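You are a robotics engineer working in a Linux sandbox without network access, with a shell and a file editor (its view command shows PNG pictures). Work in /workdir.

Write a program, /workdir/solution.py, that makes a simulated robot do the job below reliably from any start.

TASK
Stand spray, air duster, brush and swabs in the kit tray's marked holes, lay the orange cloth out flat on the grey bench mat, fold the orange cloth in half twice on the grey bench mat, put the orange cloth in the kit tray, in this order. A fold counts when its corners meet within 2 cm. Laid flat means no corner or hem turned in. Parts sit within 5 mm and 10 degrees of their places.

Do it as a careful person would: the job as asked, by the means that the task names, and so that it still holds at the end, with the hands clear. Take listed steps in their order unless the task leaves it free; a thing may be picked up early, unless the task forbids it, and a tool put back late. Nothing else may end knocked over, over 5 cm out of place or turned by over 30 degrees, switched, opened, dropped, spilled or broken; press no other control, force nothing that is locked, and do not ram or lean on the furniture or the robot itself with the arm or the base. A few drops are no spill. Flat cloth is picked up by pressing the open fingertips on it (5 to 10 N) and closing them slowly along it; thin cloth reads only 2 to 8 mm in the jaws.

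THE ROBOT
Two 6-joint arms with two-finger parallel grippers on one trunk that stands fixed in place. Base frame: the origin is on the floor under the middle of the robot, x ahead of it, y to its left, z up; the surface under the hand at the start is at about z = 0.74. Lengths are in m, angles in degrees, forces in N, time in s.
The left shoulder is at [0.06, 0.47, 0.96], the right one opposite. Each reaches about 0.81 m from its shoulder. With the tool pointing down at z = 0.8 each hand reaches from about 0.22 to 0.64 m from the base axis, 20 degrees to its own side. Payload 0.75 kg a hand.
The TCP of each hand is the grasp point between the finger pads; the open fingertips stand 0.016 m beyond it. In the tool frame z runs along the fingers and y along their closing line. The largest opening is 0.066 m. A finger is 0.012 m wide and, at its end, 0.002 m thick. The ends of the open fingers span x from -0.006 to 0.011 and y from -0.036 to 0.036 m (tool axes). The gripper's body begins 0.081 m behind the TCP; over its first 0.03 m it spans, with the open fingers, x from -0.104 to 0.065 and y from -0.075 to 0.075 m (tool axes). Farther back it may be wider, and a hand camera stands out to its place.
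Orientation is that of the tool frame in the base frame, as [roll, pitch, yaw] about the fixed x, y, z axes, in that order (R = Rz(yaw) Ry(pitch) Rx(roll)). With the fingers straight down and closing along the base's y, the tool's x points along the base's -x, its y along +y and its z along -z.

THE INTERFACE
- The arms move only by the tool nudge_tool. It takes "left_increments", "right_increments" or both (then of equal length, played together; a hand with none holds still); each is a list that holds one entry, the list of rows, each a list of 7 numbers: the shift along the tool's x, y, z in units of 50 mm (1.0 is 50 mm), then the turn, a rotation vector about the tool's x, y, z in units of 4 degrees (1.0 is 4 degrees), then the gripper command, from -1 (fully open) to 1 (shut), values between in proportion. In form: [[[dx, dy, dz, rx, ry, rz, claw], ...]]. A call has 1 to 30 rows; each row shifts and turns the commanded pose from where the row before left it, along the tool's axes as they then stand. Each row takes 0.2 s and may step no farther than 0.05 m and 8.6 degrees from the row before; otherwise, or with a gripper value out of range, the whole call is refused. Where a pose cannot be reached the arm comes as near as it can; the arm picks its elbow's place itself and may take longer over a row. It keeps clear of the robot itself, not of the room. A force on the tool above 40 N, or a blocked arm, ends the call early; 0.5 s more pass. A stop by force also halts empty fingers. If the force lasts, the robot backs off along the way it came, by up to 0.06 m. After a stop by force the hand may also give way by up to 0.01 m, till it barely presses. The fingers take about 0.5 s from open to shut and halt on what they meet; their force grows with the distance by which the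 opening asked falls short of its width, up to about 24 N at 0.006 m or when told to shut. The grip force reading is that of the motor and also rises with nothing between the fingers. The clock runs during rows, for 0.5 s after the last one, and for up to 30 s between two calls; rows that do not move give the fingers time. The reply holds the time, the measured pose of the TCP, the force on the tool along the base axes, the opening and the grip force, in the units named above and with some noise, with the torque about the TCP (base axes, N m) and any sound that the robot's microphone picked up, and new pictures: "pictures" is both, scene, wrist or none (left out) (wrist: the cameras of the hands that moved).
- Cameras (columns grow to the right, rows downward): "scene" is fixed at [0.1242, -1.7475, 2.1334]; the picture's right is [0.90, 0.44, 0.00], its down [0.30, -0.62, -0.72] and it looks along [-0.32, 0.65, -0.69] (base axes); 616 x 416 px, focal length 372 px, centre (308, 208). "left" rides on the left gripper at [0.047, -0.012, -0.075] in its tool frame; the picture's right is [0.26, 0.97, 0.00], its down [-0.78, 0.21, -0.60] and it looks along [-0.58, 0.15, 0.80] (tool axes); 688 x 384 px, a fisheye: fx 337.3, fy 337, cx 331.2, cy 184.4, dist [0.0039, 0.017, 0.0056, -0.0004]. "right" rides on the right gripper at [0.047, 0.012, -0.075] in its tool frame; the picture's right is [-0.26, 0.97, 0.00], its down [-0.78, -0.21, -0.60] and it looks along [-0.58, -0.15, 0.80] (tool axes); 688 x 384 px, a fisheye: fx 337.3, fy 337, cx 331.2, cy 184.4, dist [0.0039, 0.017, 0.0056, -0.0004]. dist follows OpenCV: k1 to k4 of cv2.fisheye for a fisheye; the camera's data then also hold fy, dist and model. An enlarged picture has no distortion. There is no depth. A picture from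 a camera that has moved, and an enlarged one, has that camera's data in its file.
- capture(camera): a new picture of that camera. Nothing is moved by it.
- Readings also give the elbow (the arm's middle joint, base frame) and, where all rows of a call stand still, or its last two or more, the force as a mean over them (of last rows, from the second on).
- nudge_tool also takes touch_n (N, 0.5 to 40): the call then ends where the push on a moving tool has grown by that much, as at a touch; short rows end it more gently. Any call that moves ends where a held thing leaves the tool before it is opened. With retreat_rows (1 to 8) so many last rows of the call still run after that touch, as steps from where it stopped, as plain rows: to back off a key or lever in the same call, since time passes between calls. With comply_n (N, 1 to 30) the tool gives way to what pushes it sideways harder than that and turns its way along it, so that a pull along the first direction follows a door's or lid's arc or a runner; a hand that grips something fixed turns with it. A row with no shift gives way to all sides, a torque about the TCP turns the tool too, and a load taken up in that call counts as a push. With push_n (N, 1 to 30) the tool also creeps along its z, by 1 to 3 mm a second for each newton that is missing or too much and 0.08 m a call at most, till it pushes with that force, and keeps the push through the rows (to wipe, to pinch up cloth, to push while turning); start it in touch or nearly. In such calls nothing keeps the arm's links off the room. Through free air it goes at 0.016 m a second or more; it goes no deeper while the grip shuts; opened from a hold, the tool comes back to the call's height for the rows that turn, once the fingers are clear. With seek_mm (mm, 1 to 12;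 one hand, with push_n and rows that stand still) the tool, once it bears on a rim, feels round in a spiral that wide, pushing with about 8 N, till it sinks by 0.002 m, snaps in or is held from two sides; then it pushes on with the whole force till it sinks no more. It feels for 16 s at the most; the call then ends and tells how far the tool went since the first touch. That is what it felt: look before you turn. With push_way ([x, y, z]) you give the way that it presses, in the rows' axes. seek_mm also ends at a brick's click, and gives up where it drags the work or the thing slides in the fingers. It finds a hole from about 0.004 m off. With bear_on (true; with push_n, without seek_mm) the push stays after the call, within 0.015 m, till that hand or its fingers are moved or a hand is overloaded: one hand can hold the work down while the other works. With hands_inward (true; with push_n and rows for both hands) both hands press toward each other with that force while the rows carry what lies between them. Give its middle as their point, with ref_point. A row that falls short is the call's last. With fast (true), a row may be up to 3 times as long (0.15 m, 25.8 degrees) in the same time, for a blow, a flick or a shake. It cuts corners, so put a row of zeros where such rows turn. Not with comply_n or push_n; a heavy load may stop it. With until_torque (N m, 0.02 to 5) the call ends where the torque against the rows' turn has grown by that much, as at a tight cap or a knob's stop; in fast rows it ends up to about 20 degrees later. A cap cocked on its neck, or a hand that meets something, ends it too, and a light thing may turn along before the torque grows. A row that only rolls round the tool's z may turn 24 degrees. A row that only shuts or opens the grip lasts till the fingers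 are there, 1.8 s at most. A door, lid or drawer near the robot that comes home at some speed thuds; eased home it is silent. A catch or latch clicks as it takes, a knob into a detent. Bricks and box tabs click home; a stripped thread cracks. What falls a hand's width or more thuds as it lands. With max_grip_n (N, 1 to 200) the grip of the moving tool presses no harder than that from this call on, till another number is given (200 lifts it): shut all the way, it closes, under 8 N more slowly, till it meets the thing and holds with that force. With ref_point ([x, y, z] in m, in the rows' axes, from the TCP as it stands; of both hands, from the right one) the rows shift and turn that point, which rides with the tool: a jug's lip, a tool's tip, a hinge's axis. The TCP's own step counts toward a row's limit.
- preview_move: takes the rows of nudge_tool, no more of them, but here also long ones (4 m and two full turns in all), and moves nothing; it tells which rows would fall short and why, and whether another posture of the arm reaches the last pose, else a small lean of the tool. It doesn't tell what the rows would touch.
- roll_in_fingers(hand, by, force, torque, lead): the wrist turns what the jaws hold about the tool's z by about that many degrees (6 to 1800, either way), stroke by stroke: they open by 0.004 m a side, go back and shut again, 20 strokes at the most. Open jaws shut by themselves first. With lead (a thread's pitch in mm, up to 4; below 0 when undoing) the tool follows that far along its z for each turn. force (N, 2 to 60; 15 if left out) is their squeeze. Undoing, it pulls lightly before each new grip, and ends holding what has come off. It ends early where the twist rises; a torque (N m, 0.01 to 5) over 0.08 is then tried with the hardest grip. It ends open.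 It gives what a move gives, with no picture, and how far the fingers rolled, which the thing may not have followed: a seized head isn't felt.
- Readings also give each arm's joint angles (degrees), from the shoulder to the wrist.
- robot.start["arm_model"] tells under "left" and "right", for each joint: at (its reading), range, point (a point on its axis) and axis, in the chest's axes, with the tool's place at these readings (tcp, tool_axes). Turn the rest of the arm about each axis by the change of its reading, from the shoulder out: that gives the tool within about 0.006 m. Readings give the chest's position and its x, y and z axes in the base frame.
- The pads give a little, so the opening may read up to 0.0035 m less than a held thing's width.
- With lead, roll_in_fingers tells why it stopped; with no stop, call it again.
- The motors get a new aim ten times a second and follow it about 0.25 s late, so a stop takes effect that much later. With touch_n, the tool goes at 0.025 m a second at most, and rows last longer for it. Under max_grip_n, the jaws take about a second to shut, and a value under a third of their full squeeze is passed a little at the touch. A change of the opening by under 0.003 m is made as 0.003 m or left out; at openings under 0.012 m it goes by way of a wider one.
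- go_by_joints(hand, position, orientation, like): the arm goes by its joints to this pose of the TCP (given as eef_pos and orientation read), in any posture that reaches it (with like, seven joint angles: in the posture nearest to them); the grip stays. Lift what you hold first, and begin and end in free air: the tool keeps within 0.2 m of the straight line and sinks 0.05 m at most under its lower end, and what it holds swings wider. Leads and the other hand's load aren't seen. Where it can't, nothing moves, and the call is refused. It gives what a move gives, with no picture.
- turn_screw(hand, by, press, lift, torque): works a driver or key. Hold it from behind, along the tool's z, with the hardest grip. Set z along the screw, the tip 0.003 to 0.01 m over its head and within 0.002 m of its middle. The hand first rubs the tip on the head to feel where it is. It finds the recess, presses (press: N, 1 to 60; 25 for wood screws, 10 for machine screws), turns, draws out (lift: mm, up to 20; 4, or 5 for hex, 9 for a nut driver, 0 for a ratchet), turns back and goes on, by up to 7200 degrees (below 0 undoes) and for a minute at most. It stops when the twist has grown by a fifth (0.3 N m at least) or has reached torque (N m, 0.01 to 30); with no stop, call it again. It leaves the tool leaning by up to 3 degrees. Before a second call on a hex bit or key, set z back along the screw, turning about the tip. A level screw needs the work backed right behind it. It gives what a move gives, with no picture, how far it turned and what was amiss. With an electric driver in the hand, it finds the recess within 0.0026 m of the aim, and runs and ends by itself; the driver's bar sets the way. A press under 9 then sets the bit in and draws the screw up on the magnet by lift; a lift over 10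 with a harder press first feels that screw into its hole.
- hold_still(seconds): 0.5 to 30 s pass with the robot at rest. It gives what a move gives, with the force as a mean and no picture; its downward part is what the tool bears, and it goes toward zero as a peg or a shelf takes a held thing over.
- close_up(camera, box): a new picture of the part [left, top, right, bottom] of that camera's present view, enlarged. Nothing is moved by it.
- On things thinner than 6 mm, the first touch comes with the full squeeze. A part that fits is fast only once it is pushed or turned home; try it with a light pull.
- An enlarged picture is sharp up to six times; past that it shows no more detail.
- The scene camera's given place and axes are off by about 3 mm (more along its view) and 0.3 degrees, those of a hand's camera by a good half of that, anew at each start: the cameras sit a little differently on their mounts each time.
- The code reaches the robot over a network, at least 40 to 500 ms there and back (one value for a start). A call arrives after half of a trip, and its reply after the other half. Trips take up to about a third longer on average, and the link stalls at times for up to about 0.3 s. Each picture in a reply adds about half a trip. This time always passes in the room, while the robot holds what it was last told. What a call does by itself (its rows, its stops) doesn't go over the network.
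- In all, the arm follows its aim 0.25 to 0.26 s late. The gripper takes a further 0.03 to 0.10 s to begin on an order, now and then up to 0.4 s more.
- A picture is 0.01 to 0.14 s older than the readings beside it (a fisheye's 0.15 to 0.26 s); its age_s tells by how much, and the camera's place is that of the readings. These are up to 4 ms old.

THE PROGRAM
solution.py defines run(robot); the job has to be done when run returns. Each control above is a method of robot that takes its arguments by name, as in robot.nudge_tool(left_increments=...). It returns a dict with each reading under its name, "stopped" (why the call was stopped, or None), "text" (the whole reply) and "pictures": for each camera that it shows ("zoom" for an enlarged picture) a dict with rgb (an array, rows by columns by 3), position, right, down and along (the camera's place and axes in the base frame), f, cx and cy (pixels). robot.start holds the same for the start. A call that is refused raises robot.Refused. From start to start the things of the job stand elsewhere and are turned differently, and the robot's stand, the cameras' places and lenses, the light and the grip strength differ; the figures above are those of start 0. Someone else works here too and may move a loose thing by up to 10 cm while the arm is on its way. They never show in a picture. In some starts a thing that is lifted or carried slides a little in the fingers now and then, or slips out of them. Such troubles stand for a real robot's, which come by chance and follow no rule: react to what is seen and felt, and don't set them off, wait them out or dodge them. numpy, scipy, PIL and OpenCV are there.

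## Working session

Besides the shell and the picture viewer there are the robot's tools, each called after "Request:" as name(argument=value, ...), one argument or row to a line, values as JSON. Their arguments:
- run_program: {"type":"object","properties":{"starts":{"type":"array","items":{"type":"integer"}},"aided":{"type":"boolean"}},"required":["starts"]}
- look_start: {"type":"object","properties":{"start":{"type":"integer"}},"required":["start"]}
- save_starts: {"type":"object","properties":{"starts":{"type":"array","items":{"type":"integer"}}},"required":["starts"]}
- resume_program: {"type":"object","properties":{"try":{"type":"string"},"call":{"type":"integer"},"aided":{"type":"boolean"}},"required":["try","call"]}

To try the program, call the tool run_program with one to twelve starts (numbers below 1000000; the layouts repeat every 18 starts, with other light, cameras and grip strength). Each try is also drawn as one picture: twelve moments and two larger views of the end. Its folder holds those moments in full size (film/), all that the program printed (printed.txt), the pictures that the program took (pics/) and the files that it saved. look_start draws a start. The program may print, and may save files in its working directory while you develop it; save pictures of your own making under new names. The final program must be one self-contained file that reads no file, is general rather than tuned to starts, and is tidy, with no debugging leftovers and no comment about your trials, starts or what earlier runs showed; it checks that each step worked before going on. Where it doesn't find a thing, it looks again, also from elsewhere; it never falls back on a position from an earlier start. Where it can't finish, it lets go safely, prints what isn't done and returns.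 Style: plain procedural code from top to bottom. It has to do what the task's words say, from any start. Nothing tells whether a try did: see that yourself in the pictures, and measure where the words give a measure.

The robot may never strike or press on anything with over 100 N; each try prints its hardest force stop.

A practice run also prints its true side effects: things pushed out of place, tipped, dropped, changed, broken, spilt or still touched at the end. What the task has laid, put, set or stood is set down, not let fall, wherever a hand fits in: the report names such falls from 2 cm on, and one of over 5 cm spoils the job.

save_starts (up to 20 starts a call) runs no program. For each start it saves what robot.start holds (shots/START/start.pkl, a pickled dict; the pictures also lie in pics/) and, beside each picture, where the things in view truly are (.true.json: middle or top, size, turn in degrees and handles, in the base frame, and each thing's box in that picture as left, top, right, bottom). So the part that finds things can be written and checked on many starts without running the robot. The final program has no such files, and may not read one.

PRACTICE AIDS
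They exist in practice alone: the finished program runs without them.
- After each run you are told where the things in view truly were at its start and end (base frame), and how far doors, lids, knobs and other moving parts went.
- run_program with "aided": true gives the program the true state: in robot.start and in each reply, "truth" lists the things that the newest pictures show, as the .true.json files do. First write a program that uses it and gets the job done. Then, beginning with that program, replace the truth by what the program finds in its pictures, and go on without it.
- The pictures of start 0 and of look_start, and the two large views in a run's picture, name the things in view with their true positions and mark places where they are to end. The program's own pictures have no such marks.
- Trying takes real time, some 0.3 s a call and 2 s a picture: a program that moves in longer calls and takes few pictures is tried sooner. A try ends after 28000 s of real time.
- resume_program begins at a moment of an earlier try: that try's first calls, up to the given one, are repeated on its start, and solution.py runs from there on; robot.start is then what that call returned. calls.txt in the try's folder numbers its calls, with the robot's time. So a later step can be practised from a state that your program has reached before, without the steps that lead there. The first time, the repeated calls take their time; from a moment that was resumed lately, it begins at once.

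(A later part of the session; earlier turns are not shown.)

```bash
cd /workdir && ls -la dev dev/src runs && cat dev/build.py
```

```text
dev:
total 15124
drwxr-xr-x 3 agent agent    4096 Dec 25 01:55 .
drwxr-xr-x 7 agent agent    4096 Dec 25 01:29 ..
-rw-r--r-- 1 agent agent    1217 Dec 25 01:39 an1.py
-rw-r--r-- 1 agent agent    3195 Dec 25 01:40 an2.py
-rw-r--r-- 1 agent agent     684 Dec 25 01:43 an3.py
-rw-r--r-- 1 agent agent    6235 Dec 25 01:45 an4.py
-rw-r--r-- 1 agent agent    2494 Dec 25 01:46 an5.py
-rw-r--r-- 1 agent agent    6018 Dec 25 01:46 an6.py
-rw-r--r-- 1 agent agent    1837 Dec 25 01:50 an7.py
-rw-r--r-- 1 agent agent   28309 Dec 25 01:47 ba.pkl
-rw-r--r-- 1 agent agent  278086 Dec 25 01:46 ba2.pkl
-rw-r--r-- 1 agent agent    3087 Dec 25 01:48 base0.py
-rw-r--r-- 1 agent agent     474 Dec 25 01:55 build.py
-rw-r--r-- 1 agent agent       0 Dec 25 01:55 devtools.py
-rw-r--r-- 1 agent agent    4417 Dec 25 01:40 edges.py
-rw-r--r-- 1 agent agent  205332 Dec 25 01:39 fit6.pkl
-rw-r--r-- 1 agent agent    1870 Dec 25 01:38 geo.py
-rw-r--r-- 1 agent agent   27666 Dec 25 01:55 lib.py
-rw-r--r-- 1 agent agent 3778269 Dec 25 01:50 m.png
-rw-r--r-- 1 agent agent  565850 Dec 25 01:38 m2.png
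-rw-r--r-- 1 agent agent     802 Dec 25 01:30 mont.py
-rw-r--r-- 1 agent agent 3879305 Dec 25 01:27 scenes0.png
-rw-r--r-- 1 agent agent 3841134 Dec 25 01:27 scenes1.png
drwxr-xr-x 2 agent agent    4096 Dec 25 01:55 src
-rw-r--r-- 1 agent agent    1146 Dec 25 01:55 t_cal.py
-rw-r--r-- 1 agent agent 2769618 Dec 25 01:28 wr0.png
-rw-r--r-- 1 agent agent     615 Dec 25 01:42 x0.pkl
-rw-r--r-- 1 agent agent     615 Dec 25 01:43 x15.pkl
-rw-r--r-- 1 agent agent     615 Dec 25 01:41 x6.pkl

dev/src:
total 40
drwxr-xr-x 2 agent agent  4096 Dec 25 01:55 .
drwxr-xr-x 3 agent agent  4096 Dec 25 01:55 ..
-rw-r--r-- 1 agent agent  5852 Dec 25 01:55 p10_base.py
-rw-r--r-- 1 agent agent  3953 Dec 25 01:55 p20_move.py
-rw-r--r-- 1 agent agent 17861 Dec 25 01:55 p30_look.py

runs:
total 32
drwxr-xr-x 8 agent agent 4096 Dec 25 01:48 .
drwxr-xr-x 7 agent agent 4096 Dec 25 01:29 ..
drwxr-xr-x 3 agent agent 4096 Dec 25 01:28 002_start8
drwxr-xr-x 4 agent agent 4096 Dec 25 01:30 003_start0
drwxr-xr-x 4 agent agent 4096 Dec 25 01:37 004_start0
drwxr-xr-x 4 agent agent 4096 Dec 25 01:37 004_start15
drwxr-xr-x 4 agent agent 4096 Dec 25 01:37 004_start6
drwxr-xr-x 4 agent agent 4096 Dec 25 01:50 005_start10
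import sys, glob, os
# build.py out [final] extra_files...
out=sys.argv[1]; final='final' in sys.argv
extra=[a for a in sys.argv[2:] if a!='final']
txt=''.join(open(f).read() for f in sorted(glob.glob('/workdir/dev/src/p*.py')))
if final:
    txt=''.join(l for l in txt.splitlines(True) if '#DEV' not in l).rstrip()+'\n'
else:
    txt+=open('/workdir/dev/devtools.py').read()
txt+=''.join('\n'+open(f).read() for f in extra)
compile(txt,out,'exec')
open(out,'w').write(txt)
```

```bash
cd /workdir && cat dev/src/p10_base.py dev/src/p20_move.py
```

```text
"""Stands four cleaning things in the kit tray, spreads the cloth, folds it twice and stows it.

The arms' readings are first calibrated against the mat's edges and the tray's holes; all
places below are in that corrected base frame.
"""
from itertools import combinations, product
from types import SimpleNamespace as Bag

import cv2
import numpy as np
from scipy.ndimage import gaussian_filter1d
from scipy.optimize import least_squares
from scipy.spatial.transform import Rotation

# ---------------------------------------------------------------- dimensions (m)

HANDS = ("left", "right")
SIDE = {"left": 1, "right": -1}
OTHER = {"left": "right", "right": "left"}
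SHOULDER = {hand: np.array([0.06, 0.47 * SIDE[hand], 0.96]) for hand in HANDS}
UPPER_ARM, FOREARM, HAND_LENGTH = 0.3059, 0.300, 0.1997
JOINT_RANGE = np.array([(-175, 175), (-182, -8.8), (-9, 166), (-175, 175), (-105, 126), (-175, 175)])
TIP = 0.016
OPEN = 0.066
UP = np.array([0.0, 0.0, 1.0])
DOWN = np.diag([-1.0, 1.0, -1.0])

TABLE = 0.74
MAT_HALF = (0.3411, 0.3718)
TRAY_HALF = (0.155, 0.111)
RACK_TOP = TABLE + 0.0344
RACK_X = (0.072, 0.1517)
RACK_HALF_WIDTH = 0.1075
TRAY_FLOOR = TABLE + 0.004
HOLE_X = 0.1163
HOLES = {"spray": (0.0787, 0.0161), "air duster": (0.0228, 0.0196),
         "brush": (-0.0314, 0.0095), "swabs": (-0.0795, 0.0130)}

# Spread of an arm's reading errors: six joint zeros, the shift and lean of its foot, and the
# shift and turn of its camera on the mount.
ERROR_SPREAD = np.r_[np.radians([0.8, 0.8, 0.8, 3, 3, 3]), [0.012] * 3, [0.006] * 2,
                     [0.0018] * 3, [0.003] * 3]
JOINT_PLAY = np.radians(0.07)

world = Bag()


class Failed(Exception):
    """A step of the job can't be done."""


# ---------------------------------------------------------------- geometry

def unit(vector):
    vector = np.asarray(vector, float)
    return vector / np.maximum(np.linalg.norm(vector, axis=-1, keepdims=True), 1e-12)


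def norm(vector):
    return np.linalg.norm(vector, axis=-1)


def turn(rotation_vector):
    return cv2.Rodrigues(np.array(rotation_vector, float))[0]


def turn_between(first, second):
    """Rotation vector, in base axes, that takes one orientation to the other."""
    return Rotation.from_matrix(second @ first.T).as_rotvec()


def heading(degrees):
    return np.array([np.cos(np.radians(degrees)), np.sin(np.radians(degrees)), 0.0])


def bearing(vector):
    return np.degrees(np.arctan2(vector[1], vector[0]))


def at_height(point, z):
    return np.array([point[0], point[1], z])


def tool(yaw=0.0, pitch=0.0, roll=0.0):
    """Fingers down, the camera looking toward yaw; pitch swings the tips that way, roll to its left."""
    return Rotation.from_euler("xyz", [roll, -pitch, yaw], degrees=True).as_matrix() @ DOWN


def to_base(frame, points):
    """Points given in a frame (x, y, turn about the vertical), in base coordinates."""
    return np.asarray(points, float) @ turn(UP * frame[2]).T + [frame[0], frame[1], 0]


def to_frame(frame, points):
    return (np.asarray(points, float) - [frame[0], frame[1], 0]) @ turn(UP * frame[2])


# ---------------------------------------------------------------- the arms' kinematics

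def posture(hand, position, axes):
    """Joint angles, joint axes and points on them that bring the tool to a pose, elbow up."""
    shoulder = SHOULDER[hand]
    wrist = position - HAND_LENGTH * axes[:, 2]
    span = wrist - shoulder
    reach = norm(span)
    out = unit(at_height(span, 0))
    across = np.array([-out[1], out[0], 0])
    bend = (UPPER_ARM ** 2 + reach ** 2 - FOREARM ** 2) / (2 * UPPER_ARM * reach)
    rise = np.arctan2(span[2], span @ out) + np.arccos(np.clip(bend, -1, 1))
    elbow = shoulder + UPPER_ARM * (np.cos(rise) * out + np.sin(rise) * UP)
    forearm = unit(wrist - elbow)
    hinge = unit(np.cross(forearm, axes[:, 2]))
    angles = np.degrees([
        np.arctan2(out[1], out[0]), -rise, rise - np.arctan2(forearm[2], forearm @ out),
        np.arctan2(np.cross(across, hinge) @ forearm, across @ hinge),
        np.arccos(np.clip(forearm @ axes[:, 2], -1, 1)),
        np.arctan2(np.cross(hinge, axes[:, 1]) @ axes[:, 2], hinge @ axes[:, 1])])
    return Bag(angles=angles, reach=reach, elbow=elbow, wrist=wrist,
               axes=np.array([UP, across, across, forearm, hinge, axes[:, 2]]),
               points=np.array([shoulder, shoulder, elbow, wrist, wrist, wrist]))


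def correction(hand, arm, play=0.0):
    """Rotation and shift that take what is read in a posture to where it truly is."""
    error = world.error[hand]
    rotation = turn([error[9], error[10], 0])
    shift = SHOULDER[hand] - rotation @ SHOULDER[hand] + error[6:9]
    for axis, point, angle in zip(arm.axes, arm.points, error[:6] + play):
        step = turn(axis * angle)
        shift = shift + rotation @ (point - step @ point)
        rotation = rotation @ step
    return rotation, shift


def true_pose(hand, position, axes):
    rotation, shift = correction(hand, posture(hand, position, axes))
    return rotation @ position + shift, rotation @ axes


def motor_pose(hand, position, axes):
    """The pose to ask for so that the tool truly gets to this one."""
    asked = position, axes
    for _ in range(3):
        rotation, shift = correction(hand, posture(hand, *asked))
        asked = rotation.T @ (position - shift), rotation.T @ axes
    return asked


def ease(hand, position, axes):
    """How far a pose is from the arm's limits, in degrees of joint travel; below 0 it is out of reach."""
    arm = posture(hand, np.asarray(position, float), axes)
    if arm.reach > UPPER_ARM + FOREARM:
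        return -20 - 1000 * (arm.reach - UPPER_ARM - FOREARM)
    room = np.minimum(arm.angles - JOINT_RANGE[:, 0], JOINT_RANGE[:, 1] - arm.angles)
    return min(room[1], (room[[0, 3, 4, 5]] - 6).min(), (arm.angles[2] - 20) / 2, arm.angles[4] - 15)


# ---------------------------------------------------------------- moving

def reading(hand):
    axes = Rotation.from_euler("xyz", world.reply[hand + "_orientation"], degrees=True).as_matrix()
    return np.array(world.reply[hand + "_eef_pos"], float), axes


def pose(hand):
    return true_pose(hand, *reading(hand))


def opening(hand):
    return world.reply[hand + "_width"]


def force(hand):
    return np.array(world.reply.get(hand + "_mean force", world.reply[hand + "_wrist_force"]), float)


def claw(width):
    return float(np.clip(1 - 2 * width / OPEN, -1, 1))


def send(rows, **options):
    """Plays rows of (position, axes, opening) in motor terms. Returns why it stopped, or None."""
    for first in range(0, len(next(iter(rows.values()))), 30):
        increments = {}
        for hand, poses in rows.items():
            steps = []
            for position, axes, width in poses[first:first + 30]:
                last_position, last_axes = world.command[hand]
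                shift = last_axes.T @ (position - last_position) / 0.05
                twist = Rotation.from_matrix(last_axes.T @ axes).as_rotvec(degrees=True) / 4
                steps.append([*map(float, shift), *map(float, twist), claw(width)])
                world.command[hand], world.jaws[hand] = (position, axes), width
            increments[hand + "_increments"] = [steps]
        world.reply = world.robot.nudge_tool(**increments, **options)
        if world.reply["stopped"]:
            for hand in rows:
                world.command[hand] = reading(hand)
            return world.reply["stopped"]
    return None


def move(paths, step=0.035, rest=0, **options):
    """Takes one hand or both through lists of true poses, leg by leg together, in straight lines."""
    rows = {hand: [] for hand in paths}
    last = dict(world.command)
    for leg in range(max(len(path) for path in paths.values())):
        goals = {hand: path[min(leg, len(path) - 1)] for hand, path in paths.items()}
        goals = {hand: motor_pose(hand, np.asarray(goal[0], float), goal[1]) for hand, goal in goals.items()}
        twists = {hand: turn_between(last[hand][1], goals[hand][1]) for hand in paths}
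        count = int(np.ceil(max(max(norm(goals[hand][0] - last[hand][0]) / step,
                                    np.degrees(norm(twists[hand])) / min(8.0, 3 + 150 * step), 0.01)
                                for hand in paths)))
        for hand in paths:
            position, axes = last[hand]
            for share in np.arange(1, count + 1) / count:
                rows[hand].append((position + share * (goals[hand][0] - position),
                                   turn(share * twists[hand]) @ axes, world.jaws[hand]))
        last.update(goals)
    return send({hand: poses + poses[-1:] * rest for hand, poses in rows.items()}, **options)


def settle(goals, within=0.001, tries=4):
    """Takes up the joints' friction until the hands are at their goals."""
    for _ in range(tries):
        rows = {}
        for hand, (position, axes) in goals.items():
            wanted, now = motor_pose(hand, np.asarray(position, float), axes), reading(hand)
            shift, twist = wanted[0] - now[0], turn_between(now[1], wanted[1])
            if norm(shift) > within or norm(twist) > 10 * within:
                shift *= min(1, 0.02 / norm(shift))
                twist *= min(1, 0.05 / max(norm(twist), 1e-9))
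                position, axes = world.command[hand]
                rows[hand] = [(position + shift, turn(twist) @ axes, world.jaws[hand])]
        if not rows or send(rows):
            return


def set_jaws(widths, rows=1, rest=0, **options):
    """Opens or shuts the jaws of one hand or both over some rows."""
    return send({hand: [(*world.command[hand], value) for value in
                        [*np.linspace(world.jaws[hand], width, rows + 1)[1:], *[width] * rest]]
                 for hand, width in widths.items()}, **options)
```

```bash
cd /workdir && cat dev/src/p30_look.py; cat dev/t_cal.py
```

```text
# ---------------------------------------------------------------- pictures

# Outline of the open fingers in the right hand's camera, as tangents of the viewing angle.
FINGER_OUTLINES = ([(-3, 1.14), (-0.322, -0.143), (-0.283, -0.07), (-0.8, 3), (-3, 3)],
                   [(3, -0.22), (0.343, -0.315), (0.343, -0.242), (2.0, 3), (3, 3)])
WIDE = (50, 0, 620, 100)


def look(hand, box=WIDE):
    """An enlarged picture from a hand's camera, with the camera's true place."""
    picture = world.robot.close_up(camera=hand, box=[float(edge) for edge in box])["pictures"]["zoom"]
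    return make_view(hand, picture, reading(hand))


def make_view(hand, picture, tool_reading):
    left, _, right = np.linalg.svd(np.column_stack([picture["right"], picture["down"], picture["along"]]))
    view = Bag(hand=hand, f=picture["f"], centre=np.array([picture["cx"], picture["cy"]]) - 0.5,
               read=(np.array(picture["position"], float), left @ right), tool=tool_reading,
               arm=posture(hand, *tool_reading), play=np.zeros(6), marks=[])
    view.rgb = cv2.GaussianBlur(np.asarray(picture["rgb"], np.float32), (0, 0), 0.7)
    logs = np.log(view.rgb + 12)
    view.grey, view.light = view.rgb.mean(2), logs.mean(2)
    view.blueness = logs[..., 2] - logs[..., 0]
    view.greenness = logs[..., 1] - (logs[..., 0] + logs[..., 2]) / 2
    fingers = np.zeros(view.grey.shape, np.uint8)
    for outline in FINGER_OUTLINES:
        corners = np.array(outline) * [-SIDE[hand], 1] * view.f + view.centre
        cv2.fillPoly(fingers, [np.round(corners).astype(np.int32)], 1)
    view.clear = (cv2.distanceTransform(1 - fingers, cv2.DIST_L2, 3) > 0.045 * view.f).astype(np.float32)
    place_view(view)
    return view


def place_view(view):
    rotation, shift = correction(view.hand, view.arm, view.play)
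    error, (position, axes) = world.error[view.hand], view.read
    view.position = rotation @ (position + axes @ error[11:14]) + shift
    view.axes = rotation @ axes @ turn(error[14:17])


def project(view, points):
    """Pixels of points; those behind the camera land far outside the picture."""
    seen = (np.asarray(points, float) - view.position) @ view.axes
    return np.clip(view.f * seen[..., :2] / np.maximum(seen[..., 2:], 1e-4) + view.centre, -3e4, 3e4)


def camera_rays(view, pixels):
    pixels = np.asarray(pixels, float)
    return np.concatenate([(pixels - view.centre) / view.f, np.ones(pixels.shape[:-1] + (1,))], -1)


def on_level(view, pixels, z):
    """Where the pixels' rays meet the height z."""
    rays = camera_rays(view, pixels) @ view.axes.T
    return view.position + rays * ((z - view.position[2]) / np.minimum(rays[..., 2], -1e-3))[..., None]


def sample(layer, pixels):
    """A picture layer's values at pixels, 0 outside it."""
    flat = np.asarray(pixels, np.float32).reshape(-1, 2)
    padded = np.pad(flat, ((0, -len(flat) % 1000), (0, 0))).reshape(-1, 1000, 2)
    values = cv2.remap(layer, padded, None, cv2.INTER_LINEAR)
    return values.reshape(-1, *layer.shape[2:])[:len(flat)].reshape(pixels.shape[:-1] + layer.shape[2:])


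def level_grid(low, high, z, cell):
    """Points of a level grid; its rows run with x and its columns with y."""
    x, y = np.meshgrid(np.arange(low[0], high[0], cell), np.arange(low[1], high[1], cell), indexing="ij")
    return np.stack([x, y, np.full(x.shape, z)], -1)


def mat_colour(view):
    """Brightness, blueness and greenness of the mat: the commonest light, dull colour on the bench."""
    frame, half = (world.mat, 0.3) if world.mat is not None else ((0.5, -0.03, 0), 0.22)
    pixels = project(view, to_base(frame, level_grid((-half, -half), (half, half), TABLE, 0.005)))
    values = np.stack([sample(layer, pixels) for layer in (view.grey, view.blueness, view.greenness)], -1)
    usable = (sample(view.clear, pixels) > 0.99) & (abs(values[..., 1]) < 0.45) & (abs(values[..., 2]) < 0.15)
    if usable.sum() < 30:
        return np.array([np.percentile(view.grey, 75), 0.1, 0.0])
    values = values[usable]
    return np.median(values[values[:, 0] > 0.7 * np.percentile(values[:, 0], 85)], 0)


def profiles(view, points, normals, reach, width):
    """Pixels on short lines across an edge at its points, and the pixels per metre across it."""
    pixels = project(view, points)
    along = unit(project(view, points + 1e-3 * np.cross(UP, normals)) - pixels)
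    across = along[:, ::-1] * [-1, 1]
    scale = ((project(view, points + 1e-3 * normals) - pixels) * across).sum(1) * 1e3
    across *= np.sign(scale)[:, None]
    offsets, sideways = np.arange(-reach - 5, reach + 5.1, 0.5), np.arange(-width, width + 0.1)
    grid = (pixels[:, None, None] + offsets[:, None, None] * across[:, None, None]
            + sideways[:, None] * along[:, None, None])
    return grid, abs(scale)


def peaks(response, grid, least):
    """Which profiles have a clear peak, and its pixel on each."""
    rows = np.arange(len(response))
    index = response[:, 10:-10].argmax(1) + 10
    before, top, after = (response[rows, index + step] for step in (-1, 0, 1))
    good = (top > least) & (before > 0) & (after > 0) & (top >= before) & (top >= after)
    share = np.clip(0.5 * (before - after) / (before - 2 * top + after - 1e-9), -0.5, 0.5)
    middle = grid[:, :, grid.shape[2] // 2]
    return good, middle[rows, index] + share[:, None] * (middle[rows, index + 1] - middle[rows, index])


def slope(values, sigma=1.4):
    """Change per pixel along profiles sampled every half pixel."""
    return 2 * gaussian_filter1d(values, sigma, axis=1, order=1)


# ---------------------------------------------------------------- the mat, the tray and calibration

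MAT_SIDES = [(np.array(normal, float), half) for normal, half in
             (((1, 0, 0), MAT_HALF[0]), ((-1, 0, 0), MAT_HALF[0]),
              ((0, 1, 0), MAT_HALF[1]), ((0, -1, 0), MAT_HALF[1]))]


def add_marks(view, thing, pixels, points, normals, scale):
    """Notes pixels that lie on edges of the mat or the tray; points and normals are in its frame."""
    if len(pixels):
        normals = np.broadcast_to(normals, (len(pixels), 3))
        points = np.broadcast_to(points, (len(pixels), 3))
        view.marks.append(Bag(thing=thing, rays=camera_rays(view, pixels), normals=normals,
                              offsets=(points * normals).sum(1), z=points[0, 2], scale=scale))


def search_mat_edges(view):
    """Marks the longest straight border of the mat's colour on each side, wherever it is."""
    cell = 0.0025
    grid = level_grid((0.0, -0.7), (1.1, 0.65), TABLE, cell)
    pixels = project(view, grid)
    grey, blueness, greenness, clear = (cv2.GaussianBlur(sample(layer, pixels), (0, 0), 0.8) for layer in
                                        (view.grey, view.blueness, view.greenness, view.clear))
    colour = mat_colour(view)
    lit = (clear > 0.99) & (grey > 0.5 * colour[0])
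    like = (lit & (abs(blueness - colour[1]) < 0.1) & (abs(greenness - colour[2]) < 0.05)).astype(np.float32)
    view.marks, found = [], []
    for normal, half in MAT_SIDES:
        axis, sign = int(abs(normal[1])), int(normal.sum())
        inner, outer = np.roll(blueness, 2 * sign, axis), np.roll(blueness, -sign, axis)
        deep = np.roll(cv2.blur(like, (3, 15) if axis == 0 else (15, 3)), 10 * sign, axis) > 0.8
        edge = deep & lit & (inner - outer > 0.05) & (inner - outer < 0.5) & np.roll(clear > 0.99, -3 * sign, axis)
        edge &= np.roll(blueness, -3 * sign, axis) > colour[1] - 0.7
        points = grid[edge]
        best = np.zeros(len(points), bool)
        for lean in np.arange(-0.25, 0.25, 0.01) if len(points) else ():
            bins = np.floor((points[:, axis] + lean * points[:, 1 - axis] + 2) / cell).astype(int)
            near = abs(bins - np.convolve(np.bincount(bins), np.ones(3), "same").argmax()) <= 1
            best = near if near.sum() > best.sum() else best
        if len(np.unique(points[best, 1 - axis])) * cell > 0.1:
            chosen = np.flatnonzero(best)[::20]
            add_marks(view, "mat", pixels[edge][chosen], at_height(normal * half, TABLE), normal, 250.0)
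            found.append((axis, np.median(points[best, axis]) - sign * half))
    return found


def mark_mat_edges(view, reach):
    """Marks the mat's edges near where they are expected: its border is less blue than the mat."""
    brightness = mat_colour(view)[0]
    for normal, half in MAT_SIDES:
        local = at_height(normal * half, TABLE) + np.linspace(-0.33, 0.33, 45)[:, None] * np.cross(UP, normal)
        normals = np.tile(turn(UP * world.mat[2]) @ normal, (len(local), 1))
        grid, scale = profiles(view, to_base(world.mat, local), normals, reach, 4)
        grey, blueness = (sample(layer, grid).mean(2) for layer in (view.grey, view.blueness))
        lit = (np.roll(grey, 7, 1) > 0.5 * brightness) & (np.roll(grey, -2, 1) > 0.5 * brightness)
        good, pixels = peaks(-slope(blueness) * lit, grid, 0.018)
        good &= sample(view.clear, grid).min((1, 2)) > 0.99
        if good.sum() > 4:
            add_marks(view, "mat", pixels[good], local[good], normal, scale[good])


def mark_rack(view, reach):
    """Marks the rims of the tray's empty holes and the long edges of the rack that holds them."""
    angles = np.linspace(0, 2 * np.pi, 24, endpoint=False)
    ring = np.column_stack([np.cos(angles), np.sin(angles), 0 * angles])
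    length = np.linspace(-0.095, 0.095, 16)[:, None] * [0, 1, 0]
    forward = np.tile([1.0, 0, 0], (16, 1))
    edges = [([HOLE_X, y, RACK_TOP] + radius * ring, ring, 1, 1)
             for name, (y, radius) in HOLES.items() if name not in world.filled]
    camera_x = to_frame(world.tray, view.position)[0]
    if camera_x < RACK_X[1] - 0.03:
        edges.append(([RACK_X[1], 0, RACK_TOP] + length, forward, 1, 3))
    if camera_x < RACK_X[0] - 0.02:
        edges.append(([RACK_X[0], 0, RACK_TOP] + length, forward, 1, 3))
    for local, normals, sign, width in edges:
        grid, scale = profiles(view, to_base(world.tray, local), normals @ turn(UP * world.tray[2]).T, reach, width)
        good, pixels = peaks(sign * slope(sample(view.light, grid).mean(2), 1.2), grid, 0.045)
        good &= sample(view.clear, grid).min((1, 2)) > 0.99
        if good.mean() > 0.4:
            add_marks(view, "tray", pixels[good], local[good], normals[good], scale[good])


def mark_errors(view):
    """How many pixels a view's marks are off, and how that changes with each unknown."""
    misses, slopes = [], []
    for mark in view.marks:
        frame = getattr(world, mark.thing)
        rays = mark.rays @ view.axes.T
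        points = view.position + rays * ((mark.z - view.position[2]) / rays[:, 2])[:, None]
        normals = mark.normals @ turn(UP * frame[2]).T
        lever = points - [frame[0], frame[1], 0]
        pull = normals - UP * ((normals * rays).sum(1) / rays[:, 2])[:, None]
        own = np.column_stack(
            [(np.cross(axis, points - point) * pull).sum(1) for axis, point in zip(view.arm.axes, view.arm.points)]
            + [pull, np.cross(points - SHOULDER[view.hand], pull)[:, :2], pull @ view.axes,
               np.cross(points - view.position, pull) @ view.axes])
        rows = np.zeros((len(points), 40))
        first = 17 * HANDS.index(view.hand)
        rows[:, first:first + 17] = own
        first = 34 if mark.thing == "mat" else 37
        rows[:, first:first + 3] = -np.column_stack([normals[:, :2], np.cross(lever, normals)[:, 2]])
        misses.append(((lever * normals).sum(1) - mark.offsets) * mark.scale)
        slopes.append(rows * np.reshape(mark.scale, (-1, 1)))
    return np.concatenate(misses), np.concatenate(slopes)


def adjust(views, tolerance, free=slice(0, 40), rounds=4):
    """Fits the arms' errors and the places of mat and tray to the marks. Returns their covariance."""
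    views = [view for view in views if view.marks]
    spread = np.r_[ERROR_SPREAD, ERROR_SPREAD, [1.0] * 6]
    for _ in range(rounds):
        matrix = np.diag(spread ** -2)
        vector = -np.r_[world.error["left"], world.error["right"], np.zeros(6)] / spread ** 2
        plays = []
        for view in views:
            misses, slopes = mark_errors(view)
            weights = 1 / (1 + (misses / tolerance) ** 2) / max(tolerance, 0.6) ** 2
            joints = slopes[:, 17 * HANDS.index(view.hand):][:, :6]
            inverse = np.linalg.inv(joints.T @ (joints * weights[:, None]) + np.eye(6) / JOINT_PLAY ** 2)
            own = -joints.T @ (weights * misses) - view.play / JOINT_PLAY ** 2
            shared = slopes.T @ (joints * weights[:, None])
            matrix += slopes.T @ (slopes * weights[:, None]) - shared @ inverse @ shared.T
            vector += -slopes.T @ (weights * misses) - shared @ inverse @ own
            plays.append((inverse, own, shared))
        change = np.zeros(40)
        change[free] = np.linalg.solve(matrix[free, free], vector[free])
        world.error = {"left": world.error["left"] + change[:17], "right": world.error["right"] + change[17:34]}
        world.mat = world.mat + change[34:37]
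        if world.tray is not None:
            world.tray = world.tray + change[37:]
        for view, (inverse, own, shared) in zip(views, plays):
            view.play = view.play + inverse @ (own - shared.T @ change)
            place_view(view)
    return np.linalg.inv(matrix[free, free])


def plan_view(views, low, high, z, cell, layer):
    """The mean of a layer over the views, seen from above, and where any view shows it."""
    grid = level_grid(low, high, z, cell)
    total, weight = np.zeros(grid.shape[:2], np.float32), np.zeros(grid.shape[:2], np.float32)
    for view in views:
        pixels = project(view, grid)
        share = (sample(view.clear, pixels) > 0.99) * (unit(view.position - grid)[..., 2] ** 6).astype(np.float32)
        total += share * sample(layer(view), pixels)
        weight += share
    return grid, total / np.maximum(weight, 1e-6), weight > 1e-3


def tray_picture(local):
    """How bright the tray and the mat round it look from above, against the mat."""
    x, y = local[..., 0], local[..., 1]
    picture = np.where((abs(x) < TRAY_HALF[0]) & (abs(y) < TRAY_HALF[1]), 0.45, 1.0)
    for hole_y, radius in HOLES.values():
        picture[np.hypot(x - HOLE_X, y - hole_y) < radius] = 0.2
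        picture[(abs(x - 0.081) < 0.004) & (abs(y - hole_y) < 0.016)] = 0.9
    return picture.astype(np.float32)


def search_tray(views):
    """The tray's frame, by sliding and turning its picture over the bench; None if nothing fits."""
    def shade(view):
        return np.where(view.blueness < -0.5, 1, np.minimum(view.grey / mat_colour(view)[0], 1)).astype(np.float32)

    def best_fit(centre, reach, cell, yaws, middle, half):
        grid, seen, known = plan_view(views, centre - reach, centre + reach, RACK_TOP, cell, shade)
        known = known.astype(np.float32)
        size = np.hypot(*half)
        patch = level_grid((-size, -size), (size, size), 0, cell)
        fits = []
        for yaw in yaws:
            local = to_frame((0, 0, yaw), patch)
            window = ((abs(local[..., 0]) < half[0]) & (abs(local[..., 1]) < half[1])).astype(np.float32)
            picture = tray_picture(local + middle) * window
            count, own, own2, other, other2, both = (cv2.matchTemplate(a, b, cv2.TM_CCORR) for a, b in (
                (known, window), (known, picture), (known, picture ** 2), (seen * known, window),
                (seen ** 2 * known, window), (seen * known, picture)))
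            count = np.maximum(count, 1)
            spread = np.maximum(own2 - own ** 2 / count, 1e-2) * np.maximum(other2 - other ** 2 / count, 1e-2)
            score = (both - own * other / count) / np.sqrt(spread) * np.minimum(count / window.sum() / 0.6, 1)
            place = grid[np.unravel_index(score.argmax(), score.shape)] + size - turn(UP * yaw) @ middle
            fits.append((score.max(), place[0], place[1], yaw))
        return max(fits)

    _, x, y, yaw = best_fit(world.mat[:2], 0.55, 0.005, np.radians(np.arange(-90, 90, 4)),
                            np.zeros(3), np.add(TRAY_HALF, 0.018))
    middle = np.array([0.118, 0, 0])
    score, *frame = max(best_fit(to_base((x, y, way), middle)[:2], 0.16, 0.0015,
                                 way + np.radians(np.arange(-4, 4.1, 1)), middle, (0.05, 0.12))
                        for way in (yaw, yaw + np.pi))
    return np.array(frame) if score > 0.6 else None


def fit_calibration(views):
    """Finds the mat, the tray and the arms' errors from the views. Returns whether they are sure."""
    world.error = {hand: np.zeros(17) for hand in HANDS}
    world.mat = world.tray = None
    edges = []
    for view in views:
        view.play = np.zeros(6)
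        place_view(view)
        edges += search_mat_edges(view)
    centres = [[value for axis, value in edges if axis == wanted] for wanted in (0, 1)]
    if not all(centres):
        return False
    world.mat = np.array([np.median(centres[0]), np.median(centres[1]), 0])
    for tolerance in (10, 5, 2.5, 1.2):
        adjust(views, tolerance)
    for reach, tolerance in ((8, 2), (4, 1), (5, 1), (3, 0.5)):
        if reach == 5:
            world.tray = search_tray([view for view in views if view.hand == "right"])
            if world.tray is None:
                return False
        for view in views:
            place_view(view)
            view.marks = []
            mark_mat_edges(view, reach)
            if world.tray is not None:
                mark_rack(view, reach)
        covariance = adjust(views, tolerance)
    wrists = np.sqrt(np.diag(covariance))[[3, 4, 5, 20, 21, 22]]
    misses = np.concatenate([mark_errors(view)[0] for view in views if view.marks])
    world.debug = (np.degrees(wrists).round(2), np.median(abs(misses)), len(misses))  #DEV
    return wrists.max() < np.radians(0.5) and np.median(abs(misses)) < 0.5


from lib import *
import pickle, time
from geo import truth
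np.set_printoptions(suppress=True,linewidth=200)
X,g,poses=pickle.load(open('ba.pkl','rb'))
for n,s in enumerate((6,0,15)):
    D=pickle.load(open(f'/workdir/runs/004_start{s}/cal.pkl','rb'))[1:]
    world.error={h:np.zeros(17) for h in HANDS}; world.filled=set()
    V=[]
    for d in D:
        world.reply=d[1]; V.append(make_view(d[0],d[2],reading(d[0])))
    for k in range(4):
        sub=V[k:26:4]+V[26+k::4]; t=time.time()
        ok=fit_calibration(sub)
        T=truth(s); off=np.r_[world.mat[:2]-np.array(T['grey bench mat']['top'][:2])-[.0019,.0008],0]
        for v in V: v.play=np.zeros(6); place_view(v)
        e=np.array([np.r_[(to_frame(world.mat,v.position)+[*T['grey bench mat']['top'][:2],0]+[.0019,.0008,0]-p[2])*1000,np.degrees(turn_between(turn(UP*world.mat[2])@p[3],v.axes))] for v,p in zip(V,poses[52*n:])])
        print(s,k,ok,'%.1fs'%(time.time()-t),(off*1000).round(1),np.degrees(world.mat[2]).round(2),None if world.tray is None else (to_frame(world.mat,[*world.tray[:2],0])*1000).round(1),getattr(world,'debug',0),'rms',np.sqrt((e**2).mean(0)).round(2))
```

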